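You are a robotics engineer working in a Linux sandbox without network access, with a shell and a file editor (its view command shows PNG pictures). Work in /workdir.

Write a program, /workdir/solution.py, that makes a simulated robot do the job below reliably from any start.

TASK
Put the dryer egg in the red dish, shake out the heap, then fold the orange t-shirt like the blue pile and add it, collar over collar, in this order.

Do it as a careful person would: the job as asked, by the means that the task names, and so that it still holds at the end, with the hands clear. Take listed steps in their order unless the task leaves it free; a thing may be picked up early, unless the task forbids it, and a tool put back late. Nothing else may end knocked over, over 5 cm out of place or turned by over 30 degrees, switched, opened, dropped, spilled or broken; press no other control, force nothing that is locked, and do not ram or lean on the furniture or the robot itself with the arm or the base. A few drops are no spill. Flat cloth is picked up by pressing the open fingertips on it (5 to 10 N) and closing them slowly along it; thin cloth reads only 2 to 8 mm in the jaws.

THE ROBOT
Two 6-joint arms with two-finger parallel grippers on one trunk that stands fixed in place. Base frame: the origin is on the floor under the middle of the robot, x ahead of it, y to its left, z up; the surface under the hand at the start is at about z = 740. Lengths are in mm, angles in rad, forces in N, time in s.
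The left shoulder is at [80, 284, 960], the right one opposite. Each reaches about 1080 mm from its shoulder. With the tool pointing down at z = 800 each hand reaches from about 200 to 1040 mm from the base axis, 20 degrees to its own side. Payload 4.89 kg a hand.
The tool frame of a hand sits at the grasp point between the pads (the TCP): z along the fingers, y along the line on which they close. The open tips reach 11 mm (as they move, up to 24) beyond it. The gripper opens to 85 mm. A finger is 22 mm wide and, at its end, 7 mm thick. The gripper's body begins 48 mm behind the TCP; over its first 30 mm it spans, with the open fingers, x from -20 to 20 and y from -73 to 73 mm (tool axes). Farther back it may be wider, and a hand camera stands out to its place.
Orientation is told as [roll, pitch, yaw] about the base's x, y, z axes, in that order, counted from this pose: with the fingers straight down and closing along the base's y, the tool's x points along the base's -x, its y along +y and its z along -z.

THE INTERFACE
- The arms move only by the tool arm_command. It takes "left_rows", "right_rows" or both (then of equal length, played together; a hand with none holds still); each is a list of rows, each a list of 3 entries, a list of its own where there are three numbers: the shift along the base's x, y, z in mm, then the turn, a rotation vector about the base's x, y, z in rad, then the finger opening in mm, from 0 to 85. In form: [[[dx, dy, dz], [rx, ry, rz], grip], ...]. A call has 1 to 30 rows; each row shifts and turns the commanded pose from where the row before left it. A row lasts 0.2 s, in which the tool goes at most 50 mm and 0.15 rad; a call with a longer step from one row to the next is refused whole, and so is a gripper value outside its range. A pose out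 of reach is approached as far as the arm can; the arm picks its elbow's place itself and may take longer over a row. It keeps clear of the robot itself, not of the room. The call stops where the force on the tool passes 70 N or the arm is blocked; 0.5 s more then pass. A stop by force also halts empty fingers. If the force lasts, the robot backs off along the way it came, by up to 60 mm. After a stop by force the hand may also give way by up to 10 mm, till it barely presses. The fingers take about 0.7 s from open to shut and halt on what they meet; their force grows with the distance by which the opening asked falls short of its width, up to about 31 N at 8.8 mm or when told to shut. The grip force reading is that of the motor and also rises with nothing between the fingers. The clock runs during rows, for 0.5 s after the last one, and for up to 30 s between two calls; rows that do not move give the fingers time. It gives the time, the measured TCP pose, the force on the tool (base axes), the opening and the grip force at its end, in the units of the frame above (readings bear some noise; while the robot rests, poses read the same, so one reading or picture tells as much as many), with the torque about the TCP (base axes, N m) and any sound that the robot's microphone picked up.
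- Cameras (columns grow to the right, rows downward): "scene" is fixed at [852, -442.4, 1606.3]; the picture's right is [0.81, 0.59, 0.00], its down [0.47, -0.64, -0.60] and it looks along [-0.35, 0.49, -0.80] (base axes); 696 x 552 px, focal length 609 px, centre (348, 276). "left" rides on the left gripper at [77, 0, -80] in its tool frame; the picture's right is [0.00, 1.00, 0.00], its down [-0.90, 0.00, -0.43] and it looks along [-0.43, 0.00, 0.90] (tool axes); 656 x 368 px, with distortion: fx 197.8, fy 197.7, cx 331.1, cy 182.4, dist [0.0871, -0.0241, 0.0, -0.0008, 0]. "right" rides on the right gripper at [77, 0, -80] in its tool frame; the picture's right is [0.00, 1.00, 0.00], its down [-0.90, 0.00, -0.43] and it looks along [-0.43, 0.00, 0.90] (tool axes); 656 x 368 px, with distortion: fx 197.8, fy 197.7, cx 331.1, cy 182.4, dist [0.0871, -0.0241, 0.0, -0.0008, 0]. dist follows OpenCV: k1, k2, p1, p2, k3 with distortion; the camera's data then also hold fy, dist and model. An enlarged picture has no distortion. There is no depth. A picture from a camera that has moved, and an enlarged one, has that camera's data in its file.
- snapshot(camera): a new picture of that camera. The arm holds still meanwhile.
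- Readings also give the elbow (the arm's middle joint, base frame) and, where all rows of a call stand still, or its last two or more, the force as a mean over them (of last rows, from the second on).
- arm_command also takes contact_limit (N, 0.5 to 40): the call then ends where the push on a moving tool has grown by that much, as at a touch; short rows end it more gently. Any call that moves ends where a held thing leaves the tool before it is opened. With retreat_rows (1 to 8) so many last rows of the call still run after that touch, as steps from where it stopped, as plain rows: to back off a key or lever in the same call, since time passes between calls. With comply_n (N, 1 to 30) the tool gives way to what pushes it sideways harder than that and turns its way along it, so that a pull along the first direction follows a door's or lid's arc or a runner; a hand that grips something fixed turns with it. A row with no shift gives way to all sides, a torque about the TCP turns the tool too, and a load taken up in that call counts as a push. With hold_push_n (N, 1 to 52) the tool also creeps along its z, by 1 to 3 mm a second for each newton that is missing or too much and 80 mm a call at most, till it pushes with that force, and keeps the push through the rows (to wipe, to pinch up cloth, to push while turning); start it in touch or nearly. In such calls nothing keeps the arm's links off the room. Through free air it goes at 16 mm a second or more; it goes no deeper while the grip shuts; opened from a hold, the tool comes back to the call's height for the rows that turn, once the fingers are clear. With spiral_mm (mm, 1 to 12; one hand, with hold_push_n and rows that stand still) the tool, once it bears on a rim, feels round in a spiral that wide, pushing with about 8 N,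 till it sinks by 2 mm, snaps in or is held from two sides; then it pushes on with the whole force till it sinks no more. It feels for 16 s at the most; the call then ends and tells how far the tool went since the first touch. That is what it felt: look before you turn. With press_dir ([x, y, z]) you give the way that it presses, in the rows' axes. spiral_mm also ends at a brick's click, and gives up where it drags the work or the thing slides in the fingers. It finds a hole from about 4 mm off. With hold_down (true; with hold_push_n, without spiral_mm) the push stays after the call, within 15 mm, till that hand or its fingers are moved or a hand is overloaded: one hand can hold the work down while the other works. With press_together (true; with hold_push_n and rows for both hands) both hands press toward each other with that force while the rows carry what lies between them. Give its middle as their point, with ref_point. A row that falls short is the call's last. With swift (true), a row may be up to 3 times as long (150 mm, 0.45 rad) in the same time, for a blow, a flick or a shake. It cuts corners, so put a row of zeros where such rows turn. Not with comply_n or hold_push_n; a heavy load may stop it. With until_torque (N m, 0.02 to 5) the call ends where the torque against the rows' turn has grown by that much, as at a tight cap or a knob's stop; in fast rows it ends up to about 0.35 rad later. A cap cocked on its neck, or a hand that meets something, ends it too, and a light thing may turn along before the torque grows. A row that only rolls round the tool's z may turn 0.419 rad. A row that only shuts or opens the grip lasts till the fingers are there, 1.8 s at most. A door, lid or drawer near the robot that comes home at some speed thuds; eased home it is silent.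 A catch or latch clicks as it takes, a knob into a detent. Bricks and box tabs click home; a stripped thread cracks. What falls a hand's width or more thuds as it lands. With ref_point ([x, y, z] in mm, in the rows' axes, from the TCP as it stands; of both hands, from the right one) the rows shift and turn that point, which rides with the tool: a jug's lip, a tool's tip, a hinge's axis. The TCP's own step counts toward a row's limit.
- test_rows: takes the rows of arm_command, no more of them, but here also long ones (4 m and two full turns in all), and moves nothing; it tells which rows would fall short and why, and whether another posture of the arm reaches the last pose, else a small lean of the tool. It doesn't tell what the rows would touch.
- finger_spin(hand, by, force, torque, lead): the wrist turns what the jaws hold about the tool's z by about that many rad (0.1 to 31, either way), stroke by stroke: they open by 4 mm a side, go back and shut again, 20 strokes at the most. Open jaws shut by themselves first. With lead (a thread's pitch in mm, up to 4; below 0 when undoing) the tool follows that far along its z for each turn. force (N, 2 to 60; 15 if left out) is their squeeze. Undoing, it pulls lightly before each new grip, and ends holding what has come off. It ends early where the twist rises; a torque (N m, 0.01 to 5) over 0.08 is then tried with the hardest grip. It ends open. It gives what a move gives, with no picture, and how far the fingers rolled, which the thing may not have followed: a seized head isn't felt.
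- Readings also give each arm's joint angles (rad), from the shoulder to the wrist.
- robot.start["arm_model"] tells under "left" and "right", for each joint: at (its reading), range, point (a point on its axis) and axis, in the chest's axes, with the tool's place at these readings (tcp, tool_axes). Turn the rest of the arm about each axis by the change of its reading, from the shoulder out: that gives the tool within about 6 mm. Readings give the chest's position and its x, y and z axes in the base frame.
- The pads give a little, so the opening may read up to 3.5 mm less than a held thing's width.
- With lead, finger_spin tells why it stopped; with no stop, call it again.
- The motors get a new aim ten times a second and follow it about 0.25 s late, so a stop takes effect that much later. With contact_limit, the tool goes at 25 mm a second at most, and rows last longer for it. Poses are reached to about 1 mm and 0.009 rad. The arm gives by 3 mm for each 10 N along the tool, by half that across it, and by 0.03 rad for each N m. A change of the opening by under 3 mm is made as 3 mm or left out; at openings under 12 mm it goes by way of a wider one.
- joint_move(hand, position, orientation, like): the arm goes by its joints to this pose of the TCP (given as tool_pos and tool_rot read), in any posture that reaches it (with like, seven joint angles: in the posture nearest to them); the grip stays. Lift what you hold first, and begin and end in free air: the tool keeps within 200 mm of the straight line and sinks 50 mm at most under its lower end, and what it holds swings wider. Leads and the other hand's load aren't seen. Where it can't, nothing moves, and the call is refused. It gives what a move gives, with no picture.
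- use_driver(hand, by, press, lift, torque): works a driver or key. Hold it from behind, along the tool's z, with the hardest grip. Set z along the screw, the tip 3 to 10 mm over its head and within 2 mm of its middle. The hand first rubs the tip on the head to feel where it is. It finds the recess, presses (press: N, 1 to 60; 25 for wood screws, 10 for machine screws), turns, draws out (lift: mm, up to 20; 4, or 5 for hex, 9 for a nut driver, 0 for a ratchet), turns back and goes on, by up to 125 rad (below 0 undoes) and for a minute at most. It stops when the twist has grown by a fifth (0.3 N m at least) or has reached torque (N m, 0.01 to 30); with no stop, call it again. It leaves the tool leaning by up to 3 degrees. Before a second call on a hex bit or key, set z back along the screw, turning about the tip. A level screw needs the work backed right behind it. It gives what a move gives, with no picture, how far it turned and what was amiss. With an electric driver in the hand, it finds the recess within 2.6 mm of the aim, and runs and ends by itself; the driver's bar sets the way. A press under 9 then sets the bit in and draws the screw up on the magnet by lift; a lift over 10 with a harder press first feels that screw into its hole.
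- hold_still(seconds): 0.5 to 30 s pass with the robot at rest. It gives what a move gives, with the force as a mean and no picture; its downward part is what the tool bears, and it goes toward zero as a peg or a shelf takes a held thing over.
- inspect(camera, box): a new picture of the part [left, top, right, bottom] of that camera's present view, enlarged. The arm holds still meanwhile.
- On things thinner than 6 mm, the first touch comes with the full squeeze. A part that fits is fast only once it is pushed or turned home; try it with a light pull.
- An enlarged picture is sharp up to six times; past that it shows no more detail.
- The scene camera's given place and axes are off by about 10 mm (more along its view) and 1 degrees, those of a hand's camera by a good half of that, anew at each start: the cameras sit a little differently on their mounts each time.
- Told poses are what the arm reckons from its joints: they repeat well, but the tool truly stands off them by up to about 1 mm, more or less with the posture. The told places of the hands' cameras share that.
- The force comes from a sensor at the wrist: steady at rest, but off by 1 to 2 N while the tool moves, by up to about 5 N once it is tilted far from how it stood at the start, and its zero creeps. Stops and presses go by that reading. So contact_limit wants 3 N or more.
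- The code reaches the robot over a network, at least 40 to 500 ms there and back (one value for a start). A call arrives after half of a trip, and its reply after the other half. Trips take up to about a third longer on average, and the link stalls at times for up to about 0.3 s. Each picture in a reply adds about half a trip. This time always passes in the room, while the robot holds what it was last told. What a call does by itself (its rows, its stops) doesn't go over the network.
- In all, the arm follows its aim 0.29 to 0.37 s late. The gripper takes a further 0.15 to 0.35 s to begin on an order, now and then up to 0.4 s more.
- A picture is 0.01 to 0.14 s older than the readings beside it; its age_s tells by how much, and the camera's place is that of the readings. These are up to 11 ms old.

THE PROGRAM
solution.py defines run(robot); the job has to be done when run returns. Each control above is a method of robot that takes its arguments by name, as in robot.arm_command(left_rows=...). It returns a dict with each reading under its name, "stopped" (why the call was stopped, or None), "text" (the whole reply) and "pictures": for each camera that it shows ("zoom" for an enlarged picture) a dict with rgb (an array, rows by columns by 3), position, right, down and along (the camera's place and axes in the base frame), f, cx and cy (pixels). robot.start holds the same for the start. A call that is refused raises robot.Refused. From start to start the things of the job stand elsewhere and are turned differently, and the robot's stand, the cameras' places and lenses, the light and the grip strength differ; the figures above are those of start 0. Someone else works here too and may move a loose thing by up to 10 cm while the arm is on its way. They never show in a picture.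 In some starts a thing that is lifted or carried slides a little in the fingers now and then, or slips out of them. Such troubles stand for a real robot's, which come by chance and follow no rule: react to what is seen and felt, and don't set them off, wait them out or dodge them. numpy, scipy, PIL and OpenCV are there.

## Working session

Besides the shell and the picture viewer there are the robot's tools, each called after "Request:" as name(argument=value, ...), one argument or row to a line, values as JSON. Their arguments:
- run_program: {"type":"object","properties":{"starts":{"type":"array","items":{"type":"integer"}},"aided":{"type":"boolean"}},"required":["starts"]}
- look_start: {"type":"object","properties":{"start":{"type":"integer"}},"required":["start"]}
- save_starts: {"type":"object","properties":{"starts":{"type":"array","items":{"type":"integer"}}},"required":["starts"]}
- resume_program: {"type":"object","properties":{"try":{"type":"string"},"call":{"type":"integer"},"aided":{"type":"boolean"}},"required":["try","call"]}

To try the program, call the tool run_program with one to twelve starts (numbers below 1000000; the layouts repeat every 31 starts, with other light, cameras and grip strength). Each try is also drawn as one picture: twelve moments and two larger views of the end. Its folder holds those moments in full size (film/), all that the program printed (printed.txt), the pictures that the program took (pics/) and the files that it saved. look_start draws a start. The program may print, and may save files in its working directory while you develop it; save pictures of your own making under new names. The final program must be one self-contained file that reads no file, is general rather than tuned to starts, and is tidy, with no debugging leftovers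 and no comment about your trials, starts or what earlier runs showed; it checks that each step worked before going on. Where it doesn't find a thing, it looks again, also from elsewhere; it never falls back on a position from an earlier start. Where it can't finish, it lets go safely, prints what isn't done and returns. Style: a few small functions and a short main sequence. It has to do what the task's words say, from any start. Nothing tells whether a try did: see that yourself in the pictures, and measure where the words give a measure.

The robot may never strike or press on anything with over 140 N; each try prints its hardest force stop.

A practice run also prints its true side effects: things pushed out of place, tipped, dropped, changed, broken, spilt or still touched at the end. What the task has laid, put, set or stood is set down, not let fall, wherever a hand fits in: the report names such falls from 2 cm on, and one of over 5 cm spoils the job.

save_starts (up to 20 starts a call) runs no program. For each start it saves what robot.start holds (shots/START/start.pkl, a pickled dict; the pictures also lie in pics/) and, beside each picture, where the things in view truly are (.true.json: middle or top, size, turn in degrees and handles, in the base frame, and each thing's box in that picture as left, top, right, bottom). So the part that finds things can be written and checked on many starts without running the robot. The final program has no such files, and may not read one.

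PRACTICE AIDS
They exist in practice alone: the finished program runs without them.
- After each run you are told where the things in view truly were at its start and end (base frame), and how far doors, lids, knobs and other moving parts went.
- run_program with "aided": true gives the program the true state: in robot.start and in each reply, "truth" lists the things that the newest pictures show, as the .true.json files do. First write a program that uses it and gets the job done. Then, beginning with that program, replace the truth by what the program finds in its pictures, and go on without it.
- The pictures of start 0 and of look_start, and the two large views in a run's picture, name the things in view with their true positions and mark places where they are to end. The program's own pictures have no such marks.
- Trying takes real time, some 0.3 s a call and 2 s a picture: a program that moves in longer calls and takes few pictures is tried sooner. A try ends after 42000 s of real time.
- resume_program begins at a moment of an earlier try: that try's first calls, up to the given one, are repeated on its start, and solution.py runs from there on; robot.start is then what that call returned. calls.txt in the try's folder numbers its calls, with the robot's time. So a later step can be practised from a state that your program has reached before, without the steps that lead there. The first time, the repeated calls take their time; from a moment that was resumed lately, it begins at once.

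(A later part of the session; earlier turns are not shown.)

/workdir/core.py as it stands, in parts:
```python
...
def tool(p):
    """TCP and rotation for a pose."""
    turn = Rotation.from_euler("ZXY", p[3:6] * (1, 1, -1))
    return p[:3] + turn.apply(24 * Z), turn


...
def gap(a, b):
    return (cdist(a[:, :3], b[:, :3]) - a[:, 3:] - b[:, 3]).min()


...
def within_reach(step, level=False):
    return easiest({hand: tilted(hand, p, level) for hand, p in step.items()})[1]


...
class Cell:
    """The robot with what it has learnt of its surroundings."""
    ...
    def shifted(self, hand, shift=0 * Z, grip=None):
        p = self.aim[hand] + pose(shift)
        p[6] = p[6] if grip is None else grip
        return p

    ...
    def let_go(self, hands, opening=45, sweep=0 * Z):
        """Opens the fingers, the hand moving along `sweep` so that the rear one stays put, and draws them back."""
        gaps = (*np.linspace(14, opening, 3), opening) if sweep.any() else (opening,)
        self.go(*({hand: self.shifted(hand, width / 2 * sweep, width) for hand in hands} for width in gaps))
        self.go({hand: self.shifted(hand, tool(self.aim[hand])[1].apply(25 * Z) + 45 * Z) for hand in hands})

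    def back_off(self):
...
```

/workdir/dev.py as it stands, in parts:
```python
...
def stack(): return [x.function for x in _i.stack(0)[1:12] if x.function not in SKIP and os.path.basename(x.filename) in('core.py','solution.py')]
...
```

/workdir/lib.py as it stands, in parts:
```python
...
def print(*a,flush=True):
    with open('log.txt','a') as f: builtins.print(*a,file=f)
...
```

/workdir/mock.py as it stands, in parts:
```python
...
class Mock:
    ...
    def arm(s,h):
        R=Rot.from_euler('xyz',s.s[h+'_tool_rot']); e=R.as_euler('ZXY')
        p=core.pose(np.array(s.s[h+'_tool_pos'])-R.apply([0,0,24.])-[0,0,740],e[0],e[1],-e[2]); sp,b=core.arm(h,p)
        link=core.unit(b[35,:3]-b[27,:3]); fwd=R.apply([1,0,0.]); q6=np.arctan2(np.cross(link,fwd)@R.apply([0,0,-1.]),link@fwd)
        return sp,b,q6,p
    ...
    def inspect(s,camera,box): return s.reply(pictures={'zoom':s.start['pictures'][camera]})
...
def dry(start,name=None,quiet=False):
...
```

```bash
    """Sets the size to fold to, and the line along which to spread the shirt: clear of dish and pile, in easy reach."""
    centre, ahead, depth, length = cell.table
    left, middle = left_of(ahead), centre - depth * ahead
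    dish, pile = cell.find(DISH, 24, 350), cell.find(PILE, 34, 400)
    cell.fold_size = sorted(rectangle(pile, ahead)[2], reverse=True)

    def stretch(origin):
        return max(np.linalg.norm(flat(origin + inward * ahead + SIDE[hand] * aside * left - SHOULDER[hand]))
                   for hand in HANDS for inward, aside in ((430, 160), (170, -240)))

    least = max(((dish - middle) @ left).max() + 280, ((pile - middle) @ left).max() + 250)
    places = [middle + aside * left for aside in np.linspace(min(least, length - 285), length - 285, 60)]
    cell.origin, cell.ahead = near_edge(cell, min(places, key=stretch), ahead)
    cell.left = left_of(cell.ahead)


# The egg

def set_egg_down(cell, place, yaw):
    """Carries the egg low over to a place and lowers it till it touches. Tells whether it got all the way down."""
    cell.move({"right": cell.shifted("right", (54 - cell.aim["right"][2]) * Z)},
              {"right": pose(place + 54 * Z, yaw, grip=30)})
    if cell.state["right_gripper_width"] < 36:
        raise Trouble("the egg slipped out of the fingers")
    cell.go({"right": cell.shifted("right", -50 * Z)}, pace=3, contact_limit=4)
    return cell.aim["right"][2] < 24


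def egg_is_in_dish(cell):
    dish = rectangle(cell.find(DISH, 24, 300), X)[0]
    return np.linalg.norm(flat(cell.find(EGG, 24, 300).mean(0)) - dish) < 40


def put_egg_in_dish(cell):
    dish, along, _ = rectangle(cell.find(DISH, 24, 350), X)
    shell = cell.find(EGG, 23, 240)
    egg = flat(shell.mean(0))
    yaw = nearest_turn(bearing(np.linalg.svd(shell - shell.mean(0), full_matrices=False)[2][0]), np.pi, 0.3)
    cell.move(*({"right": pose(egg + height * Z, yaw, grip=85)} for height in (90, 50)))
    cell.move({"right": pose(egg + 6 * Z, yaw, grip=85)}, pace=5, contact_limit=6)
    cell.go({"right": cell.shifted("right", grip=30)})
    if cell.state["right_gripper_width"] < 36:
        raise Trouble("the fingers missed the egg")
    if not set_egg_down(cell, dish, nearest_turn(bearing(along) + np.pi / 4, np.pi / 2, yaw)):
        set_egg_down(cell, egg, yaw)
    cell.places[EGG] = cell.aim["right"][:3]
    cell.let_go(["right"], 56)
    if not egg_is_in_dish(cell):
        raise Trouble("the egg is not in the dish")


# Spreading the shirt

def draw_out(cell, distance=165):
    """Pulls the loose end on the heap's right away from it, which bares the other end too."""
    cloth = cell.find(SHIRT, 3, 450)
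    end = cloth[(cloth @ longest(cloth, cell.left)).argmin()]
    outward = unit(flat(end - cloth.mean(0)))
    start = loose_end(cloth, outward, 18, cell.ahead)
    pull = unit(0.5 * unit(flat(SHOULDER["right"] - start)) - cell.left)
    hand = "left" if (start + distance / 2 * pull)[1] > 0 else "right"
    yaw = cell.yaw_across(hand, left_of(outward))
    cell.park()
    cell.pinch({hand: (start, yaw)}, 40)
    cell.move(*({hand: pose(start + along * pull + height * Z, yaw)}
                for along, height in ((20, 20), (distance - 20, 20), (distance, 3))), pace=35)
    cell.check_hold([hand])
    cell.let_go([hand])
    cell.places[SHIRT] = cloth.mean(0) + distance / 2 * pull


def shake_out(cell, stroke=45):
    """Lifts the shirt by the cuffs, pulls it taut, shakes it and lays it down with the hem away from the robot."""
    cloth = cell.find(SHIRT, 3, 500)
    line = cell.left if np.ptp(cloth @ cell.ahead) > 280 and np.ptp(cloth @ cell.left) > 400 else longest(cloth, cell.left)
    ends = {hand: loose_end(cloth, SIDE[hand] * line, 30, cell.ahead) for hand in HANDS}
    yaws = {hand: cell.yaw_across(hand, left_of(line)) for hand in HANDS}
    cell.pinch({hand: (ends[hand], yaws[hand]) for hand in HANDS}, 40)
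    cell.move({hand: pose(ends[hand] + 140 * Z, yaws[hand]) for hand in HANDS}, cell.abreast(230, 355, 360))
    cell.go(cell.abreast(230, 355, 580), pace=10, contact_limit=3)
    cell.check_hold(HANDS)
    span = np.linalg.norm(cell.aim["left"][:3] - cell.aim["right"][:3])
    cell.move(*(cell.abreast(230, 400 + swing, span - 24) for swing in (stroke, stroke, -stroke, -stroke) * 3),
              pace=140, swift=True)
    cell.move(*(cell.abreast(depth, height, span - slack) for depth, height, slack in
                ((343, 295, 0), (303, 245, 0), (103, 65, 6), (63, 25, 12), (33, 2, 20))))
    cell.check_hold(HANDS)
    cell.let_go(HANDS)
    cell.places[SHIRT] = cell.spot(160)


def pull_flat(cell, depth=432):
    """Lifts the hem till the top of the shirt drops open over the table's edge, then draws all of it onto the table."""
    ends = corners(cell.find(SHIRT, 4, 600), cell.ahead)
    across = unit(ends[0] - ends[1])
    axis, span = -left_of(across), np.linalg.norm(ends[0] - ends[1]) - 30
    cell.pinch({hand: (end - 4 * axis - 15 * SIDE[hand] * across, cell.yaw_across(hand, axis))
                for hand, end in zip(HANDS, ends)}, 44)
    swing = ((25, 260), (55, 260), (85, 262), *[(100, 265)] * 6, (75, 275), (50, 305))
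    cell.move(*(cell.abreast(45 + radius * np.cos(np.radians(angle)), radius * np.sin(np.radians(angle)), span)
                for angle, radius in swing),
              *(cell.abreast(depth - short, height, span) for short, height in ((70, 100), (25, 25), (0, 4))))
    cell.check_hold(HANDS)
    cell.let_go(HANDS)
    cell.places[SHIRT] = cell.spot(230)


# Folding

def fold(cell, edges, crease, outward, opening=42, inset=4, loop=0, drop=8, tilt=0.5, arch=0.85, dragged=8,
         release=40, slide=0):
    """Takes the cloth's edge at {hand: point} and lays it over the crease line."""
    yaws = {hand: cell.yaw_across(hand, outward) for hand in edges}
    cell.pinch({hand: (point - inset * outward, yaws[hand]) for hand, point in edges.items()}, opening)
    if slide:
        cell.move({hand: cell.shifted(hand, slide * outward + 12 * Z) for hand in edges}, pace=30)
    steps = [{} for _ in range(4)]
    for hand, point in edges.items():
        flap = (point - crease) @ outward - inset - dragged
        hinge = flat(point) - (inset + flap - slide) * outward
        roll = tilt * left_of(heading(yaws[hand])) @ outward
        arc = ((0.6 * flap, 0.7 * arch * flap), (0, arch * flap), (-0.6 * flap, 0.6 * arch * flap + drop),
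               (loop + opening / 2 - dragged - flap, drop))
        for k, (out, up) in enumerate(arc):
            steps[k][hand] = pose(hinge + out * outward + up * Z, yaws[hand], roll * k / 3)
    cell.move(*steps, pace=35)
    cell.check_hold(edges)
    cell.let_go(edges, release, -outward)


def fold_side(cell, side, at=315, **options):
    """Folds the left (1) or the right (-1) side in, by the hem's corner and the sleeve, to the pile's width."""
    cloth = cell.find(SHIRT, 4, 600)
    if side == 1:
        hem, axis = guide_line(cloth, cell.ahead, 200)
        crease = hem + cell.fold_size[1] / 2 * left_of(axis)
    else:
        hem, axis = guide_line(cloth, cell.ahead, 360, [1])
        crease = hem - cell.fold_size[1] * left_of(axis)
    outward = side * left_of(axis)
    points = edge(cloth, crease - 18 * axis, outward), edge(cloth, crease - at * axis, outward, 5)
    hands = min(HANDS, HANDS[::-1], key=lambda hands: easiest(
        {hand: tilted(hand, pose(point, cell.yaw_across(hand, outward)), True)
         for hand, point in zip(hands, points)})[0])
    fold(cell, dict(zip(hands, points)), crease, outward, drop=8 if side == 1 else 12, **options)


def fold_in_half(cell, more=14, **options):
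    """Lays the collar end over the hem end, to the pile's length; first draws the shirt nearer if the arms need it."""
    cloth = cell.find(SHIRT, 6, 600)
    hem, axis = guide_line(cloth, cell.ahead, 360)
    length = np.percentile((hem - cloth) @ axis, 99.9)
    chest = hem - (length - 80) * axis
    edges = {hand: edge(cloth, edge(cloth, chest, SIDE[hand] * left_of(axis), 25) - 14 * SIDE[hand] * left_of(axis), -axis)
             for hand in HANDS}
    stretch = max(np.linalg.norm(flat(hem + SIDE[hand] * 80 * left_of(axis) - SHOULDER[hand])) for hand in HANDS)
    slide = np.clip(stretch - 800, 0, 150)
    crease = hem - (length - cell.fold_size[0] - more) * axis
    fold(cell, edges, crease, -axis, 48, inset=6, loop=5, drop=16, tilt=0.35, arch=0.92, slide=slide, **options)
    cell.places[SHIRT] = crease + (cell.fold_size[0] / 2 - slide) * axis


def add_to_pile(cell, by_fold=True, inset=8, opening=50, anchored=True, beyond=0, tilt=0.4, release=36, first=0.85):
    """Lifts the folded shirt by the middle of its fold and lays it onto the pile, collar end first."""
    centre, axis, size = rectangle(cell.find(PILE, 34, 400), cell.ahead)
    cloth = cell.find(SHIRT, 12, 400)
    start, back = guide_line(cloth, -cell.ahead, 160)
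    along = -back
    turn = bearing(axis) - bearing(along)
    if by_fold:
        trail, laid, hang = along, axis, size[0]
        start, goal = edge(cloth, start, back), centre - size[0] / 2 * axis
    else:
        trail, laid, hang = left_of(along), left_of(axis), size[1]
        start, goal = edge(cloth, start + 97 * along, -trail), centre + (97 - size[0] / 2) * axis - size[1] / 2 * laid
    yaw = cell.yaw_across("right", trail)
    cell.pinch({"right": (start + inset * trail, yaw)}, opening, sweep=anchored * trail)
    held = inset + opening / 2
    goal, hang = goal + (held - 8 - beyond) * laid, hang - held + 10
    roll = tilt * left_of(heading(yaw)) @ trail
    cell.move({"right": pose(start + (held + 20) * trail + 30 * Z, yaw, roll / 2)},
              {"right": pose(start + (held + 70) * trail + (hang + 10) * Z, yaw)},
              {"right": pose(goal + first * hang * laid + 190 * left_of(axis) + (hang + 55) * Z, yaw + turn)},
              {"right": pose(goal + first * hang * laid + (hang + 55) * Z, yaw + turn)})
    cell.robot.snapshot(camera="scene")
    cell.move(*({"right": pose(goal + first * out * hang * laid + (54 + up * hang) * Z, yaw + turn, roll * (1 - up))}
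                for out, up in ((0.9, 0.85), (0.55, 0.6), (0.15, 0.2), (0, 0))), pace=30)
    cell.check_hold(["right"])
    cell.let_go(["right"], release, -laid)
    cell.places[SHIRT] = centre
    return centre, axis, size
E
cat > dev.py <<'E'
"""Logging wrapper for practice runs."""
import sys,os,time,builtins,pickle,inspect as _i
import numpy as np, cv2, core
np.set_printoptions(precision=1,suppress=True,linewidth=200)
def log(*a):
    with open('log.txt','a') as f: builtins.print(*a,file=f)
SKIP=('go','run','<module>','move','reach','persist','<lambda>','g','plan_view')
def stack(): return [x.function for x in _i.stack(0)[1:12] if x.function not in SKIP and os.path.basename(x.filename) in('core.py','solution.py')]
class Spy:
    def __init__(s,robot):
        s.r=robot; s.start=robot.start; s.Refused=robot.Refused; s.t0=time.time(); s.T={}; s.n=0; s.note(robot.start); s.cell=None
    def note(s,r):
        seen=set()
        for t in r.get('truth',[]):
            if t['name'] not in seen: s.T[t['name']]=t; seen.add(t['name'])
    def __getattr__(s,k):
        f=getattr(s.r,k)
        def g(**kw):
            r=f(**kw); s.note(r); s.n+=1
            who='<'.join(stack())
            if k=='arm_command':
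                notes=[l for l in r['text'].split('\n') if not l.startswith(('left_','right_','clock','chest')) and 'joints allow' not in l and l!=r['stopped']]
                log(f"{s.n} [{r.get('clock')}|{time.time()-s.t0:.0f}] {who}",*[f"{h[0].upper()}{np.round(r[h+'_tool_pos']).astype(int)} r{np.round(r[h+'_tool_rot'],2).tolist()} w{r[h+'_gripper_width']} F{np.array(r[h+'_force'])}" for h in('left','right') if h+'_rows' in kw],r['stopped'] or '',*notes)
            elif 'truth' in r and 'orange t-shirt' in s.T and k=='inspect' and 'calibrate' not in who and 'egg' not in who:
                t=s.T['orange t-shirt']; log(s.n,'   shirt',{k:(np.array(v).astype(int).tolist() if isinstance(v,list) else v) for k,v in t.items() if k not in('name','box')})
            return r
        return g
_pv=core.plan_view; count=[0]
def plan_view(picture,centre,half,step):
    pts,rgb=_pv(picture,centre,half,step); count[0]+=1
    fr=[x for x in _i.stack(0)[1:6]]; who=[x for x in stack() if x!='find']; kind=next((x.frame.f_locals['kind'] for x in fr if x.function=='find'),0)
    name=f'top_{count[0]:02d}_{who[0] if who else "end"}_{kind}'
    pickle.dump((pts[0,0],step,rgb),open(name+'.pkl','wb')); return pts,rgb
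core.plan_view=plan_view
def relief(c,target,tag):
    """three views for an offline height map"""
    side=core.left_of(core.unit(core.flat(target-core.SHOULDER['right'])))
    P=[c.photograph(target+a*side,380) for a in(-75,75,0)]
    pickle.dump((target,P),open(f'relief_{tag}.pkl','wb'))
def keep(c,tag):
    d={k:v for k,v in c.__dict__.items() if k not in('robot','state','lookouts')}
    pickle.dump(d,open(f'cell_{tag}.pkl','wb')); log('KEPT',tag,'after call',c.robot.n)
def restore(c,f):
    d=pickle.load(open(f,'rb')); c.__dict__.update(d)
E
cat > solution.py <<'E'
import sys,os,pickle,traceback; sys.path.insert(0,'/workdir')
import dev
from dev import log
from core import *
import core
from functools import partial
A=dict(release=22); B=dict(release=40); C=dict(release=30,loop=-8)
V={ # start: sides, half, transfer
 125:(A,dict(),dict(first=0.5)),
 127:(B,dict(),dict(anchored=False)),
 128:(C,dict(release=24),dict()),
 130:(A,dict(),dict(inset=0)),
 131:(B,dict(release=24),dict(inset=15,opening=60)),
 132:(C,dict(),dict(inset=35,opening=44,anchored=False)),
 138:(A,dict(release=24),dict(tilt=0)),
 140:(B,dict(),dict(inset=-5,opening=44,tilt=0.7)),
 142:(C,dict(),dict(first=1.0,tilt=0.7)),
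 146:(A,dict(),dict(by_fold=False)),
 148:(B,dict(release=24),dict(by_fold=False,inset=5,opening=70)),
 150:(C,dict(),dict(by_fold=False,inset=5,tilt=0))}
def run(robot):
    S=int(os.getcwd().split('start')[-1]); spy=dev.Spy(robot); c=Cell(spy); v=V.get(S,V[128])
    def P(f,*a,**k):
        def g(c): return f(c,*a,**k)
        g.__name__=f.__name__; return c.persist(g,tries=2)
    try:
        for f in(survey,put_egg_in_dish,calibrate,choose_work_area): P(f)
        log('area',c.origin,np.degrees(bearing(c.ahead)),c.fold_size)
        for f in(draw_out,shake_out,pull_flat): P(f)
        dev.keep(c,'flat'); P(fold_side,1,**v[0]); P(fold_side,-1,**v[0])
        dev.relief(c,c.spot(200,8),'strip'); dev.keep(c,'strip'); P(fold_in_half,**v[1])
        dev.relief(c,flat(c.places[SHIRT])+15*Z,'bundle'); dev.keep(c,'bundle')
        ce,ax,size=P(add_to_pile,**v[2]); log('pile',ce,np.degrees(bearing(ax)),size); pickle.dump((ce,ax,size),open('pile.pkl','wb'))
        c.find(SHIRT,52,400); dev.relief(c,ce+55*Z,'end'); c.photograph(ce+40*Z,300,bearing(ax),0.8)
    except Trouble:
        log(traceback.format_exc()); spy.snapshot(camera='scene'); c.photograph(c.spot(230,4),700)
E
python - <<'E'
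s=open('/workdir/mock.py').read()
i=s.index("    core.survey=lambda"); j=s.index("    m=Mock(k)")
s=s[:i]+'''    def survey(c):
        c.travel(core.within_reach({h:core.pose((500,315*core.SIDE[h],416),lean=0.3,grip=85) for h in core.HANDS}))
        c.table=(ce,ah,350,600); c.places={core.EGG:egg,core.DISH:dish,core.PILE:pile,core.SHIRT:heap}
    core.survey=survey
    def near_edge(c,near,ahead): c.photograph(near+60*ahead,400,core.bearing(ahead)); return near,ahead
    core.near_edge=near_edge
    box=lambda a,b:[(a,b),(-a,b),(-a,-b),(a,-b)]
    def find(c,kind,height,distance):
        near=core.flat(c.places[kind]); c.photograph(near+height*Z,distance)
        who=inspect.stack(0)[1]; f=who.function
        if kind==core.DISH: return poly(box(50,50),dish,heading(core.bearing(ah)+0.2))
        if kind==core.EGG: return poly(box(23,29),near,heading(-0.3))
        if kind==core.PILE: return poly(box(90,110),pile,pax)
        if f=='draw_out': return poly([(-18,20),(-18,-20),(100,-90),(215,-10),(215,50),(100,90)],B,-left_of(u))
        if f=='shake_out': return poly([(-18,20),(-18,-20),(200,-40),(315,-5),(315,60),(200,120)],B-160*e-36*ah,-left_of(core.unit(u+2*e)))
        if f=='pull_flat': return shape('a',c.spot(295),ah)
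        if f=='fold_side': return shape('b' if who.frame.f_locals['side']==1 else 'c',c.spot(437),ah)
        if f=='fold_in_half': return shape('strip',c.spot(450),ah)
        if f=='add_to_pile': return poly(box(90,110),near,ah)
        if f in('lies_flat','spread'): return shape('b',c.spot(437),ah)
        return poly(box(90,110),pile,pax)
    def calibrate(c):
        egg=core.flat(c.places[core.EGG])+26*Z; toward=core.bearing(egg-core.SHOULDER['right'])
        for turn,distance,lean,aside in((-1.5,420,0,0),(-1.5,220,-.4,0),(0,420,0,130),(1.5,220,.3,0),(1.5,420,0,0),(0,420,.3,-130)):
            c.photograph(egg+aside*left_of(heading(toward)),distance,toward+turn,lean)
    core.Cell.find=find; core.calibrate=calibrate
'''+s[j:]
s=s.replace("if contact_limit: N=min(N,5); stopped=","if contact_limit==3 or contact_limit==4: N=min(N,5 if contact_limit==3 else 15); stopped=")
open('/workdir/mock.py','w').write(s)
E
time (seq 124 154 | xargs -P 8 -n 1 python mock.py 2>&1 | cut -c1-200)
```

```text
131 (L7) ok 95 calls 205 s area [350.  147.9   0. ] 0.0 [np.float64(220.0), np.float64(180.0)]
127 (L3) ok 94 calls 210 s area [ 250. -110.    0.] 0.0 [np.float64(220.00000000000017), np.float64(180.00000000000034)]
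   call 59 travel<pinch<fold<fold_side: spare [0, 172] gap 54 q6 1.63 lean 0.00 ends [[369, -338, 893], [668, -264, 893]]
128 (L4) ok 94 calls 210 s area [200. -57.   0.] 0.0 [np.float64(220.00000000000023), np.float64(180.00000000000028)]
   call 59 travel<pinch<fold<fold_side: spare [-10, 175] gap 53 q6 1.64 lean 0.00 ends [[320, -287, 893], [618, -211, 893]]
125 (L1) ok 95 calls 209 s area [400.8  98.3   0. ] 45.0 [np.float64(220.00001198422456), np.float64(180.00001464738557)]
   call 13 travel<photograph<calibrate<persist: spare [34, -1] gap 397 q6 1.78 lean 0.00 ends [[330, 580, 1064], [877, -229, 1094]]
   call 17 travel<photograph<calibrate<persist: spare [34, -5] gap 433 q6 1.78 lean 0.00 ends [[330, 580, 1064], [893, -316, 1099]]
   call 76 let_go<fold<fold_in_half<persist: spare [274, 1] gap 72 q6 1.67 lean 0.00 ends [[564, 372, 779], [670, 257, 780]]
   call 77 let_go<fold<fold_in_half<persist: spare [286, -9] gap 73 q6 1.67 lean 0.00 ends [[570, 378, 847], [671, 257, 850]]
   call 78 travel<photograph<relief: spare [34, -2] gap 102 q6 1.78 lean 0.00 ends [[330, 580, 1064], [603, 194, 1049]]
126 (L2) ok 95 calls 208 s area [350.    0.2   0. ] 0.0 [np.float64(220.0000029960563), np.float64(180.00000366184634)]
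129 (L5) ok 95 calls 208 s area [500.  99.   0.] 0.0 [np.float64(220.0), np.float64(180.0)]
   call 77 let_go<fold<fold_in_half<persist: spare [40, -3] gap 74 q6 1.45 lean 0.00 ends [[810, 177, 847], [806, 18, 849]]
130 (L6) ok 95 calls 212 s area [500.   45.3   0. ] 0.0 [np.float64(220.00002396844798), np.float64(180.00002929477043)]
124 (L0) ok 95 calls 209 s area [500.   53.8   0. ] 0.0 [np.float64(220.00000074901402), np.float64(180.0000009154616)]
   call 55 fold<fold_side: spare [34, 98] gap 10 q6 0.78 lean 0.28 ends [[911, 92, 772], [621, 11, 769]]
139 (L15) ok 95 calls 207 s area [350.    7.2   0. ] 0.0 [np.float64(220.00000000000017), np.float64(180.0)]
135 (L11) ok 95 calls 204 s area [350.   55.9   0. ] 0.0 [np.float64(220.00000000000017), np.float64(180.00000000000006)]
132 (L8) ok 95 calls 208 s area [500.   74.9   0. ] 0.0 [np.float64(220.00002396844786), np.float64(180.00002929477046)]
   call 77 let_go<fold<fold_in_half<persist: spare [25, 1] gap 73 q6 1.42 lean 0.00 ends [[818, 153, 847], [814, -6, 849]]
136 (L12) ok 95 calls 206 s area [350.   28.9   0. ] 0.0 [np.float64(220.0), np.float64(180.00000000000006)]
137 (L13) ok 95 calls 206 s area [400.  130.7   0. ] 0.0 [np.float64(220.00000449408435), np.float64(180.00000549276965)]
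133 (L9) ok 95 calls 208 s area [450.    2.2   0. ] 0.0 [np.float64(220.00002396844786), np.float64(180.00002929477046)]
134 (L10) ok 95 calls 204 s area [400.   67.7   0. ] 0.0 [np.float64(220.00001348225237), np.float64(180.00001647830874)]
138 (L14) ok 94 calls 206 s area [300.   35.7   0. ] 0.0 [np.float64(220.00000000000023), np.float64(180.0000000000001)]
142 (L18) ok 94 calls 205 s area [250.   -2.1   0. ] 0.0 [np.float64(220.00002396844786), np.float64(180.00002929477031)]
   call 16 travel<photograph<calibrate<persist: spare [34, -38] gap 215 q6 2.51 lean 0.00 ends [[330, 580, 1064], [341, -421, 905]]
   call 89 let_go<add_to_pile<persist<P: spare [-3] gap 339 q6 1.50 lean 0.00 ends [[449, -345, 880]]
140 (L16) ok 95 calls 214 s area [550.  28.   0.] 0.0 [np.float64(220.0), np.float64(180.0)]
   call 53 pinch<fold<fold_side: spare [79, 95] gap 35 q6 0.72 lean 0.58 ends [[959, 182, 765], [657, 260, 765]]
   call 54 pinch<fold<fold_side: spare [79, 95] gap 37 q6 0.72 lean 0.58 ends [[959, 182, 765], [657, 260, 765]]
   call 77 let_go<fold<fold_in_half<persist: spare [-6, 5] gap 83 q6 1.39 lean 0.00 ends [[863, 108, 849], [859, -54, 850]]
141 (L17) ok 95 calls 212 s area [500.   21.1   0. ] 0.0 [np.float64(220.00002396844775), np.float64(180.0000292947703)]
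   call 77 let_go<fold<fold_in_half<persist: spare [15, -1] gap 66 q6 1.37 lean 0.00 ends [[810, 99, 847], [810, -57, 847]]
146 (L22) ok 94 calls 203 s area [300.   56.9   0. ] 0.0 [np.float64(220.00001797633632), np.float64(180.00002197107813)]
144 (L20) ok 95 calls 206 s area [400.   75.6   0. ] 0.0 [np.float64(220.00000224704206), np.float64(180.0000027463849)]
145 (L21) ok 95 calls 207 s area [350.    1.9   0. ] 0.0 [np.float64(220.0000000000001), np.float64(180.00000000000006)]
143 (L19) ok 95 calls 208 s area [350.   21.9   0. ] 0.0 [np.float64(220.00002396844775), np.float64(180.0000292947703)]
147 (L23) ok 95 calls 205 s area [350.  143.3   0. ] 0.0 [np.float64(220.00002396844786), np.float64(180.00002929477043)]
152 (L28) ok 95 calls 205 s area [350.   71.9   0. ] 0.0 [np.float64(220.00000000000017), np.float64(180.00000000000006)]
148 (L24) ok 95 calls 208 s area [400.    1.5   0. ] 0.0 [np.float64(220.00000262154924), np.float64(180.00000320411573)]
   call 57 let_go<fold<fold_side<persist: spare [-4, 239] gap 150 q6 0.51 lean 0.00 ends [[818, 13, 836], [521, -65, 836]]
150 (L26) ok 94 calls 204 s area [300.   57.9   0. ] 0.0 [np.float64(220.00002396844764), np.float64(180.0000292947705)]
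149 (L25) ok 95 calls 210 s area [500.   -2.5   0. ] 0.0 [np.float64(220.00000074901402), np.float64(180.0000009154616)]
153 (L29) ok 95 calls 209 s area [450.   21.9   0. ] 0.0 [np.float64(220.00000000000034), np.float64(180.00000000000017)]
151 (L27) ok 95 calls 208 s area [500.  133.6   0. ] 0.0 [np.float64(220.00000299605608), np.float64(180.00000366184648)]
   call 53 pinch<fold<fold_side: spare [58, 32] gap 34 q6 0.85 lean 0.58 ends [[918, 288, 763], [607, 366, 765]]
   call 54 pinch<fold<fold_side: spare [58, 32] gap 38 q6 0.85 lean 0.58 ends [[918, 288, 763], [607, 366, 765]]
   call 55 fold<fold_side: spare [20, 39] gap 9 q6 0.85 lean 0.10 ends [[915, 170, 770], [621, 91, 769]]
154 (L30) ok 95 calls 211 s area [500.   -1.4   0. ] 0.0 [np.float64(220.00001797633638), np.float64(180.00002197107813)]
real	1m7.859s
user	2m11.677s
sys	0m2.683s
```

```bash
cd /workdir; python - <<'E'
s=open('core.py').read()
s=s.replace('''        self.go({hand: self.shifted(hand, tool(self.aim[hand])[1].apply(25 * Z) + 45 * Z) for hand in hands})
''','''        self.go(within_reach({hand: self.shifted(hand, tool(self.aim[hand])[1].apply(25 * Z) + 45 * Z)
                              for hand in hands}))
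''')
open('core.py','w').write(s)
E
cat > tmp/probe.py <<'E'
import sys; sys.path.insert(0,'/workdir')
import mock,core,numpy as np,inspect
np.set_printoptions(precision=2,suppress=True,linewidth=200)
go=core.Cell.go
def g(s,*steps,**k):
    fs=[x.function for x in inspect.stack(0)[1:6]]
    if sys.argv[2] in fs and 'pinch' not in fs and 'find' not in fs:
        prev=dict(s.aim)
        for st in steps:
            cur={**prev,**st}
            print(*[f"{h[0]} {cur[h][:3].round()} {cur[h][3:6]}" for h in cur],'gap',[round(core.gap(*(core.arm(h,prev[h]+t*(cur[h]-prev[h]))[1] for h in core.HANDS))) for t in(.5,1)],'spare',[round(core.arm(h,cur[h])[0]) for h in cur]); prev=cur
    return go(s,*steps,**k)
core.Cell.go=g
mock.dry(int(sys.argv[1]))
E
python tmp/probe.py 151 fold; python tmp/probe.py 124 fold | head -5
```

```text
l [918. 265.  34.] [ 0.  -0.   0.1] r [621. 312.  81.] [0.  0.2 0.1] gap [9, 46] spare [79, 49]
l [918. 232.  48.] [0.  0.2 0. ] r [621. 232. 114.] [0.  0.2 0. ] gap [49, 53] spare [33, 86]
l [918. 198.  38.] [0.  0.3 0.1] r [621. 151.  76.] [0.  0.3 0. ] gap [92, 92] spare [39, 180]
l [918. 181.   9.] [0.  0.5 0.1] r [621. 103.   8.] [0.  0.5 0. ] gap [100, 111] spare [20, 242]
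l [918. 174.   9.] [0.  0.5 0.1] r [621.  96.   8.] [0.  0.5 0. ] gap [112, 112] spare [17, 246]
l [918. 170.   9.] [0.  0.5 0.1] r [621.  92.   8.] [0.  0.5 0. ] gap [112, 112] spare [15, 248]
l [918. 166.   9.] [0.  0.5 0.1] r [621.  88.   8.] [0.  0.5 0. ] gap [112, 113] spare [14, 251]
l [918. 166.   9.] [0.  0.5 0.1] r [621.  88.   8.] [0.  0.5 0. ] gap [113, 113] spare [14, 251]
l [915. 154.  77.] [0.  0.4 0.2] r [621.  76.  75.] [0.  0.5 0. ] gap [102, 93] spare [33, 254]
l [620. -44.  81.] [ 0. -0.  0.] r [918.   3.  36.] [0.  0.1 0.2] gap [64, 66] spare [189, 20]
l [620.  38. 116.] [ 0.  -0.2  0. ] r [918.  38.  53.] [0.  0.  0.4] gap [52, 45] spare [255, 31]
l [620. 119.  81.] [ 0.  -0.3  0. ] r [918.  72.  47.] [ 0.  -0.   0.5] gap [48, 45] spare [320, 35]
l [620. 169.  12.] [ 0.  -0.5  0. ] r [918.  91.  18.] [ 0.  -0.1  0.6] gap [54, 66] spare [294, 24]
l [620. 176.  12.] [ 0.  -0.5  0. ] r [918.  98.  18.] [ 0.  -0.1  0.6] gap [66, 66] spare [293, 20]
l [620. 180.  12.] [ 0.  -0.5  0. ] r [918. 102.  18.] [ 0.  -0.1  0.6] gap [66, 67] spare [292, 17]
l [620. 184.  12.] [ 0.  -0.5  0. ] r [918. 106.  18.] [ 0.  -0.1  0.6] gap [67, 67] spare [291, 15]
l [620. 184.  12.] [ 0.  -0.5  0. ] r [918. 106.  18.] [ 0.  -0.1  0.6] gap [67, 67] spare [291, 15]
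l [620. 196.  79.] [ 0.  -0.5  0. ] r [903. 109.  84.] [ 0.  -0.1  0.6] gap [67, 67] spare [289, 24]
l [394. 212.  10.] [-1.6  0.   0. ] r [394.  56.  10.] [1.6 0.  0. ] gap [66, 66] spare [114, 301]
l [476. 212. 131.] [-1.6  0.   0. ] r [476.  56. 131.] [1.6 0.  0. ] gap [66, 66] spare [185, 270]
l [598. 212. 188.] [-1.6 -0.1  0. ] r [598.  56. 188.] [1.6 0.1 0. ] gap [66, 66] spare [268, 142]
l [720. 212. 129.] [-1.6 -0.2  0. ] r [720.  56. 129.] [1.6 0.2 0. ] gap [66, 66] spare [147, 38]
l [781. 212.  16.] [-1.6 -0.3  0. ] r [781.  56.  17.] [1.6 0.2 0.1] gap [73, 81] spare [79, 34]
l [788. 212.  16.] [-1.6 -0.3  0. ] r [788.  56.  17.] [1.6 0.2 0.1] gap [81, 81] spare [72, 28]
l [791. 212.  16.] [-1.6 -0.3  0. ] r [791.  56.  17.] [1.6 0.2 0.1] gap [81, 81] spare [70, 26]
l [793. 212.  16.] [-1.6 -0.3  0. ] r [793.  56.  17.] [1.6 0.2 0.1] gap [81, 81] spare [67, 23]
l [793. 212.  16.] [-1.6 -0.3  0. ] r [793.  56.  17.] [1.6 0.2 0.1] gap [81, 81] spare [67, 23]
l [802. 212.  84.] [-1.6 -0.3  0. ] r [798.  53.  87.] [1.6 0.1 0.2] gap [87, 92] spare [49, 40]
151 (L27) ok 95 calls 208 s area [500.  133.6   0. ] 0.0 [np.float64(220.00000299605608), np.float64(180.00000366184648)]
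   call 53 pinch<fold<fold_side: spare [58, 32] gap 34 q6 0.85 lean 0.58 ends [[918, 288, 763], [607, 366, 765]]
   call 54 pinch<fold<fold_side: spare [58, 32] gap 38 q6 0.85 lean 0.58 ends [[918, 288, 763], [607, 366, 765]]
   call 55 fold<fold_side: spare [20, 39] gap 9 q6 0.85 lean 0.10 ends [[915, 170, 770], [621, 91, 769]]
l [918. 185.  33.] [0. 0. 0.] r [621. 232.  81.] [0.  0.2 0.1] gap [10, 37] spare [34, 111]
l [918. 152.  49.] [0.  0.1 0.1] r [621. 152. 114.] [0.  0.2 0. ] gap [65, 85] spare [36, 142]
l [918. 118.  39.] [0.  0.3 0.2] r [621.  71.  76.] [0.  0.3 0. ] gap [78, 78] spare [35, 230]
l [918. 101.  11.] [0.  0.4 0.3] r [621.  23.   8.] [0.  0.5 0. ] gap [79, 86] spare [38, 286]
l [918.  94.  11.] [0.  0.4 0.3] r [621.  16.   8.] [0.  0.5 0. ] gap [86, 86] spare [34, 290]
```

```bash
cd /workdir; python mock.py 125 148 | cut -c1-200
```

```text
125 (L1) ok 95 calls 209 s area [400.8  98.3   0. ] 45.0 [np.float64(220.00001198422456), np.float64(180.00001464738557)]
   call 13 travel<photograph<calibrate<persist: spare [34, -1] gap 397 q6 1.78 lean 0.00 ends [[330, 580, 1064], [877, -229, 1094]]
   call 17 travel<photograph<calibrate<persist: spare [34, -5] gap 433 q6 1.78 lean 0.00 ends [[330, 580, 1064], [893, -316, 1099]]
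   call 76 let_go<fold<fold_in_half<persist: spare [274, 1] gap 72 q6 1.67 lean 0.00 ends [[564, 372, 779], [670, 257, 780]]
148 (L24) ok 95 calls 208 s area [400.    1.5   0. ] 0.0 [np.float64(220.00000262154924), np.float64(180.00000320411573)]
```

Request:
run_program(
  starts=[125,127,128,130,131,132,138,140,142,146,148,150],
  aided=true,
)

```text
start 125: the program ran to its end; ended at 256 s after 141 calls; force stops 0; side effects: none; picture: runs/018_start125/film.png
truly, at the start (base frame, mm): dryer egg middle [747.0, -166.0, 761.0], turned -124.0 degrees; egg dish top [891.0, -288.0, 745.0], turned -38.0 degrees; orange t-shirt middle [533.0, 276.0, 771.0], its own corners (two of the hem, then the upper outer ends) [[523.0, 244.0, 748.0], [543.0, 261.0, 741.0], [637.0, 271.0, 741.0], [437.0, 315.0, 742.0]], the middle of its top edge [545.0, 322.0, 742.0], 22% lying open
truly, at the end (base frame, mm): dryer egg middle [887.0, -286.0, 766.0], turned -94.0 degrees; egg dish top [891.0, -288.0, 745.0], turned -38.0 degrees; orange t-shirt middle [1045.0, -158.0, 803.0], its own corners (two of the hem, then the upper outer ends) [[1021.0, -136.0, 783.0], [1057.0, -158.0, 783.0], [1100.0, -168.0, 782.0], [1025.0, -51.0, 741.0]], the middle of its top edge [1070.0, -144.0, 784.0], 25% lying open; red dish middle [891.0, -288.0, 755.0], turned -38.0 degrees; folded blue t-shirt middle [1077.0, -143.0, 771.0], turned -53.0 degrees; folded blue t-shirt middle [1077.0, -147.0, 750.0], turned -55.0 degrees

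start 127: the program ran to its end; ended at 271 s after 139 calls; force stops 0; side effects: none; picture: runs/018_start127/film.png
truly, at the start (base frame, mm): dryer egg middle [341.0, -550.0, 761.0], turned 143.0 degrees; egg dish top [319.0, -754.0, 745.0], turned -91.0 degrees; orange t-shirt middle [510.0, -157.0, 771.0], its own corners (two of the hem, then the upper outer ends) [[482.0, -176.0, 748.0], [508.0, -177.0, 741.0], [586.0, -229.0, 741.0], [462.0, -66.0, 742.0]], the middle of its top edge [549.0, -131.0, 742.0], 21% lying open; folded blue t-shirt middle [551.0, -780.0, 771.0], turned -92.0 degrees; folded blue t-shirt middle [549.0, -779.0, 750.0], turned -95.0 degrees; red dish middle [319.0, -754.0, 755.0], turned -91.0 degrees
truly, at the end (base frame, mm): dryer egg middle [319.0, -750.0, 766.0], turned 119.0 degrees; egg dish top [319.0, -754.0, 745.0], turned -91.0 degrees; orange t-shirt middle [553.0, -774.0, 802.0], its own corners (two of the hem, then the upper outer ends) [[627.0, -759.0, 788.0], [573.0, -770.0, 783.0], [610.0, -787.0, 784.0], [565.0, -734.0, 797.0]], the middle of its top edge [648.0, -752.0, 807.0], 23% lying open; red dish middle [319.0, -754.0, 755.0], turned -91.0 degrees; folded blue t-shirt middle [551.0, -780.0, 771.0], turned -92.0 degrees; folded blue t-shirt middle [549.0, -779.0, 750.0], turned -95.0 degrees

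start 128: the program ran to its end; ended at 52 s after 30 calls; force stops 0; side effects: none; picture: runs/018_start128/film.png
truly, at the start (base frame, mm): dryer egg middle [304.0, -554.0, 761.0], turned 175.0 degrees; egg dish top [281.0, -708.0, 745.0], turned -93.0 degrees; orange t-shirt middle [483.0, -93.0, 770.0], its own corners (two of the hem, then the upper outer ends) [[451.0, -105.0, 748.0], [477.0, -112.0, 741.0], [542.0, -179.0, 741.0], [454.0, 6.0, 742.0]], the middle of its top edge [526.0, -76.0, 742.0], 22% lying open; red dish middle [281.0, -708.0, 755.0], turned -93.0 degrees
truly, at the end (base frame, mm): dryer egg middle [307.0, -606.0, 761.0], turned 126.0 degrees; egg dish top [299.0, -701.0, 745.0], turned -93.0 degrees; orange t-shirt middle [483.0, -93.0, 770.0], its own corners (two of the hem, then the upper outer ends) [[451.0, -105.0, 748.0], [477.0, -112.0, 741.0], [542.0, -179.0, 741.0], [454.0, 6.0, 742.0]], the middle of its top edge [526.0, -76.0, 742.0], 22% lying open
put_egg_in_dish: out of reach
put_egg_in_dish: stopped in row 9 (right hand): the force on the tool changed by as much as was asked; the commanded pose now lies on the row's line, as far along as the tool got

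start 130: the program ran to its end; ended at 329 s after 139 calls; force stops 0; side effects: none; picture: runs/018_start130/film.png
truly, at the start (base frame, mm): dryer egg middle [611.0, -150.0, 761.0], turned -177.0 degrees; egg dish top [585.0, -338.0, 745.0], turned -80.0 degrees; orange t-shirt middle [802.0, 353.0, 770.0], its own corners (two of the hem, then the upper outer ends) [[768.0, 348.0, 748.0], [792.0, 336.0, 741.0], [842.0, 257.0, 741.0], [794.0, 456.0, 742.0]], the middle of its top edge [848.0, 361.0, 742.0], 21% lying open; red dish middle [585.0, -338.0, 755.0], turned -80.0 degrees; folded blue t-shirt middle [819.0, -314.0, 771.0], turned -101.0 degrees; folded blue t-shirt middle [818.0, -314.0, 750.0], turned -103.0 degrees
truly, at the end (base frame, mm): dryer egg middle [578.0, -335.0, 766.0], turned -140.0 degrees; egg dish top [585.0, -338.0, 745.0], turned -80.0 degrees; orange t-shirt middle [821.0, -314.0, 797.0], its own corners (two of the hem, then the upper outer ends) [[854.0, -239.0, 783.0], [836.0, -325.0, 783.0], [849.0, -375.0, 782.0], [902.0, -218.0, 741.0]], the middle of its top edge [898.0, -328.0, 795.0], 28% lying open; folded blue t-shirt middle [819.0, -314.0, 771.0], turned -101.0 degrees; red dish middle [585.0, -338.0, 755.0], turned -80.0 degrees; folded blue t-shirt middle [818.0, -314.0, 750.0], turned -103.0 degrees

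start 131: the program ran to its end; ended at 256 s after 138 calls; force stops 0; side effects: none; picture: runs/018_start131/film.png
truly, at the start (base frame, mm): dryer egg middle [480.0, 7.0, 761.0], turned 177.0 degrees; egg dish top [435.0, -191.0, 745.0], turned -89.0 degrees; orange t-shirt middle [646.0, 492.0, 770.0], its own corners (two of the hem, then the upper outer ends) [[613.0, 484.0, 748.0], [638.0, 475.0, 741.0], [696.0, 401.0, 741.0], [628.0, 594.0, 742.0]], the middle of its top edge [691.0, 505.0, 742.0], 21% lying open; folded blue t-shirt middle [644.0, -194.0, 771.0], turned -90.0 degrees; folded blue t-shirt middle [642.0, -192.0, 750.0], turned -93.0 degrees; red dish middle [435.0, -191.0, 755.0], turned -89.0 degrees
truly, at the end (base frame, mm): dryer egg middle [437.0, -191.0, 766.0], turned -140.0 degrees; egg dish top [435.0, -191.0, 745.0], turned -89.0 degrees; orange t-shirt middle [638.0, -199.0, 799.0], its own corners (two of the hem, then the upper outer ends) [[713.0, -164.0, 790.0], [687.0, -223.0, 787.0], [690.0, -230.0, 795.0], [677.0, -251.0, 810.0]], the middle of its top edge [713.0, -185.0, 783.0], 25% lying open; red dish middle [435.0, -191.0, 755.0], turned -89.0 degrees; folded blue t-shirt middle [644.0, -194.0, 771.0], turned -90.0 degrees; folded blue t-shirt middle [642.0, -192.0, 750.0], turned -93.0 degrees

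start 132: the program ran to its end; ended at 271 s after 142 calls; force stops 0; side effects: none; picture: runs/018_start132/film.png
truly, at the start (base frame, mm): dryer egg middle [589.0, -144.0, 761.0], turned -167.0 degrees; egg dish top [600.0, -318.0, 745.0], turned -91.0 degrees; orange t-shirt middle [712.0, 365.0, 771.0], its own corners (two of the hem, then the upper outer ends) [[682.0, 350.0, 748.0], [708.0, 347.0, 741.0], [781.0, 287.0, 741.0], [673.0, 461.0, 742.0]], the middle of its top edge [753.0, 388.0, 742.0], 22% lying open; red dish middle [600.0, -318.0, 755.0], turned -91.0 degrees; folded blue t-shirt middle [822.0, -296.0, 771.0], turned -109.0 degrees; folded blue t-shirt middle [820.0, -291.0, 750.0], turned -111.0 degrees
truly, at the end (base frame, mm): dryer egg middle [601.0, -318.0, 766.0], turned -136.0 degrees; egg dish top [600.0, -318.0, 745.0], turned -91.0 degrees; orange t-shirt middle [813.0, -295.0, 800.0], its own corners (two of the hem, then the upper outer ends) [[889.0, -300.0, 791.0], [851.0, -328.0, 785.0], [839.0, -340.0, 797.0], [827.0, -361.0, 806.0]], the middle of its top edge [913.0, -309.0, 783.0], 24% lying open; folded blue t-shirt middle [822.0, -296.0, 771.0], turned -109.0 degrees; red dish middle [600.0, -318.0, 755.0], turned -91.0 degrees; folded blue t-shirt middle [820.0, -291.0, 750.0], turned -111.0 degrees

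start 138: the program ran to its end; ended at 243 s after 136 calls; force stops 0; side effects: none; picture: runs/018_start138/film.png
truly, at the start (base frame, mm): dryer egg middle [413.0, -97.0, 761.0], turned -168.0 degrees; egg dish top [382.0, -339.0, 745.0], turned -79.0 degrees; orange t-shirt middle [525.0, 356.0, 771.0], its own corners (two of the hem, then the upper outer ends) [[500.0, 333.0, 748.0], [527.0, 337.0, 741.0], [612.0, 298.0, 741.0], [463.0, 438.0, 742.0]], the middle of its top edge [560.0, 388.0, 742.0], 21% lying open; folded blue t-shirt middle [609.0, -322.0, 771.0], turned -100.0 degrees; folded blue t-shirt middle [607.0, -323.0, 750.0], turned -102.0 degrees; red dish middle [382.0, -339.0, 755.0], turned -79.0 degrees
truly, at the end (base frame, mm): dryer egg middle [374.0, -335.0, 766.0], turned -137.0 degrees; egg dish top [382.0, -339.0, 745.0], turned -79.0 degrees; orange t-shirt middle [624.0, -332.0, 799.0], its own corners (two of the hem, then the upper outer ends) [[656.0, -261.0, 783.0], [633.0, -380.0, 783.0], [694.0, -397.0, 783.0], [730.0, -245.0, 741.0]], the middle of its top edge [690.0, -379.0, 785.0], 28% lying open; folded blue t-shirt middle [609.0, -322.0, 771.0], turned -100.0 degrees; folded blue t-shirt middle [607.0, -323.0, 750.0], turned -102.0 degrees; red dish middle [382.0, -339.0, 755.0], turned -79.0 degrees

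start 140: the program ran to its end; ended at 309 s after 139 calls; force stops 0; side effects: none; picture: runs/018_start140/film.png
truly, at the start (base frame, mm): dryer egg middle [556.0, -88.0, 761.0], turned 172.0 degrees; egg dish top [619.0, -312.0, 745.0], turned -87.0 degrees; orange t-shirt middle [802.0, 325.0, 770.0], its own corners (two of the hem, then the upper outer ends) [[769.0, 318.0, 748.0], [793.0, 308.0, 741.0], [848.0, 232.0, 741.0], [788.0, 428.0, 742.0]], the middle of its top edge [847.0, 336.0, 742.0], 21% lying open; red dish middle [619.0, -312.0, 755.0], turned -87.0 degrees; folded blue t-shirt middle [825.0, -322.0, 771.0], turned -87.0 degrees; folded blue t-shirt middle [825.0, -317.0, 750.0], turned -90.0 degrees
truly, at the end (base frame, mm): dryer egg middle [621.0, -310.0, 766.0], turned 130.0 degrees; egg dish top [619.0, -312.0, 745.0], turned -87.0 degrees; orange t-shirt middle [831.0, -316.0, 796.0], its own corners (two of the hem, then the upper outer ends) [[865.0, -270.0, 783.0], [847.0, -339.0, 783.0], [857.0, -385.0, 782.0], [876.0, -198.0, 741.0]], the middle of its top edge [911.0, -299.0, 783.0], 31% lying open; red dish middle [619.0, -312.0, 755.0], turned -87.0 degrees; folded blue t-shirt middle [825.0, -322.0, 771.0], turned -87.0 degrees; folded blue t-shirt middle [825.0, -317.0, 750.0], turned -90.0 degrees

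start 142: the program ran to its end; ended at 307 s after 151 calls; force stops 0; side effects: none; picture: runs/018_start142/film.png
truly, at the start (base frame, mm): dryer egg middle [308.0, -200.0, 761.0], turned -176.0 degrees; egg dish top [362.0, -381.0, 745.0], turned -86.0 degrees; orange t-shirt middle [475.0, 325.0, 771.0], its own corners (two of the hem, then the upper outer ends) [[451.0, 301.0, 748.0], [477.0, 306.0, 741.0], [564.0, 270.0, 741.0], [410.0, 405.0, 742.0]], the middle of its top edge [509.0, 358.0, 742.0], 22% lying open; folded blue t-shirt middle [577.0, -372.0, 771.0], turned -101.0 degrees; folded blue t-shirt middle [575.0, -373.0, 750.0], turned -104.0 degrees; red dish middle [362.0, -381.0, 755.0], turned -86.0 degrees
truly, at the end (base frame, mm): dryer egg middle [361.0, -377.0, 766.0], turned -139.0 degrees; egg dish top [362.0, -381.0, 745.0], turned -86.0 degrees; orange t-shirt middle [584.0, -376.0, 799.0], its own corners (two of the hem, then the upper outer ends) [[646.0, -355.0, 791.0], [632.0, -437.0, 786.0], [693.0, -473.0, 764.0], [606.0, -441.0, 800.0]], the middle of its top edge [682.0, -405.0, 783.0], 27% lying open; folded blue t-shirt middle [577.0, -372.0, 771.0], turned -101.0 degrees; folded blue t-shirt middle [575.0, -373.0, 750.0], turned -104.0 degrees; red dish middle [362.0, -381.0, 755.0], turned -86.0 degrees
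fold_in_half: stopped in row 4 (left hand): the held thing left the tool; the commanded pose is now the measured one

start 146: the program ran to its end; ended at 248 s after 137 calls; force stops 0; side effects: none; picture: runs/018_start146/film.png
truly, at the start (base frame, mm): dryer egg middle [394.0, -102.0, 761.0], turned 161.0 degrees; egg dish top [388.0, -282.0, 745.0], turned -79.0 degrees; orange t-shirt middle [523.0, 337.0, 770.0], its own corners (two of the hem, then the upper outer ends) [[490.0, 335.0, 748.0], [512.0, 321.0, 741.0], [555.0, 238.0, 741.0], [526.0, 441.0, 742.0]], the middle of its top edge [570.0, 341.0, 742.0], 22% lying open; folded blue t-shirt middle [617.0, -315.0, 771.0], turned -74.0 degrees; folded blue t-shirt middle [616.0, -306.0, 750.0], turned -77.0 degrees; red dish middle [388.0, -282.0, 755.0], turned -79.0 degrees
truly, at the end (base frame, mm): dryer egg middle [388.0, -278.0, 766.0], turned 134.0 degrees; egg dish top [388.0, -282.0, 745.0], turned -79.0 degrees; orange t-shirt middle [594.0, -286.0, 786.0], its own corners (two of the hem, then the upper outer ends) [[631.0, -145.0, 742.0], [657.0, -326.0, 805.0], [648.0, -284.0, 801.0], [606.0, -150.0, 744.0]], the middle of its top edge [669.0, -280.0, 793.0], 31% lying open; folded blue t-shirt middle [617.0, -315.0, 771.0], turned -74.0 degrees; folded blue t-shirt middle [616.0, -306.0, 750.0], turned -77.0 degrees; red dish middle [388.0, -282.0, 755.0], turned -79.0 degrees

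start 148: the program ran to its end; ended at 283 s after 138 calls; force stops 0; side effects: none; picture: runs/018_start148/film.png
truly, at the start (base frame, mm): dryer egg middle [421.0, -286.0, 761.0], turned 170.0 degrees; egg dish top [463.0, -440.0, 745.0], turned -86.0 degrees; orange t-shirt middle [642.0, 183.0, 770.0], its own corners (two of the hem, then the upper outer ends) [[609.0, 179.0, 748.0], [633.0, 167.0, 741.0], [681.0, 87.0, 741.0], [637.0, 287.0, 742.0]], the middle of its top edge [689.0, 191.0, 742.0], 22% lying open; folded blue t-shirt middle [665.0, -482.0, 771.0], turned -89.0 degrees; folded blue t-shirt middle [663.0, -479.0, 750.0], turned -91.0 degrees; red dish middle [463.0, -440.0, 755.0], turned -86.0 degrees
truly, at the end (base frame, mm): dryer egg middle [462.0, -436.0, 766.0], turned 127.0 degrees; egg dish top [463.0, -440.0, 745.0], turned -86.0 degrees; orange t-shirt middle [648.0, -441.0, 781.0], its own corners (two of the hem, then the upper outer ends) [[724.0, -328.0, 742.0], [717.0, -520.0, 791.0], [682.0, -495.0, 790.0], [685.0, -306.0, 741.0]], the middle of its top edge [757.0, -454.0, 783.0], 38% lying open; folded blue t-shirt middle [665.0, -483.0, 771.0], turned -89.0 degrees; red dish middle [463.0, -440.0, 755.0], turned -86.0 degrees; folded blue t-shirt middle [663.0, -479.0, 750.0], turned -91.0 degrees

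start 150: the program ran to its end; ended at 273 s after 142 calls; force stops 0; side effects: none; picture: runs/018_start150/film.png
truly, at the start (base frame, mm): dryer egg middle [403.0, -102.0, 761.0], turned 134.0 degrees; egg dish top [391.0, -281.0, 745.0], turned -96.0 degrees; orange t-shirt middle [511.0, 288.0, 770.0], its own corners (two of the hem, then the upper outer ends) [[478.0, 290.0, 748.0], [498.0, 274.0, 741.0], [530.0, 186.0, 741.0], [526.0, 391.0, 742.0]], the middle of its top edge [558.0, 286.0, 742.0], 21% lying open; folded blue t-shirt middle [628.0, -320.0, 771.0], turned -111.0 degrees; folded blue t-shirt middle [626.0, -313.0, 750.0], turned -114.0 degrees; red dish middle [391.0, -281.0, 755.0], turned -96.0 degrees
truly, at the end (base frame, mm): dryer egg middle [395.0, -282.0, 766.0], turned 124.0 degrees; egg dish top [391.0, -281.0, 745.0], turned -96.0 degrees; orange t-shirt middle [623.0, -282.0, 784.0], its own corners (two of the hem, then the upper outer ends) [[747.0, -185.0, 744.0], [660.0, -372.0, 788.0], [645.0, -363.0, 805.0], [709.0, -202.0, 745.0]], the middle of its top edge [713.0, -324.0, 783.0], 32% lying open; red dish middle [391.0, -281.0, 755.0], turned -96.0 degrees; folded blue t-shirt middle [628.0, -320.0, 771.0], turned -111.0 degrees; folded blue t-shirt middle [626.0, -313.0, 750.0], turned -114.0 degrees
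```

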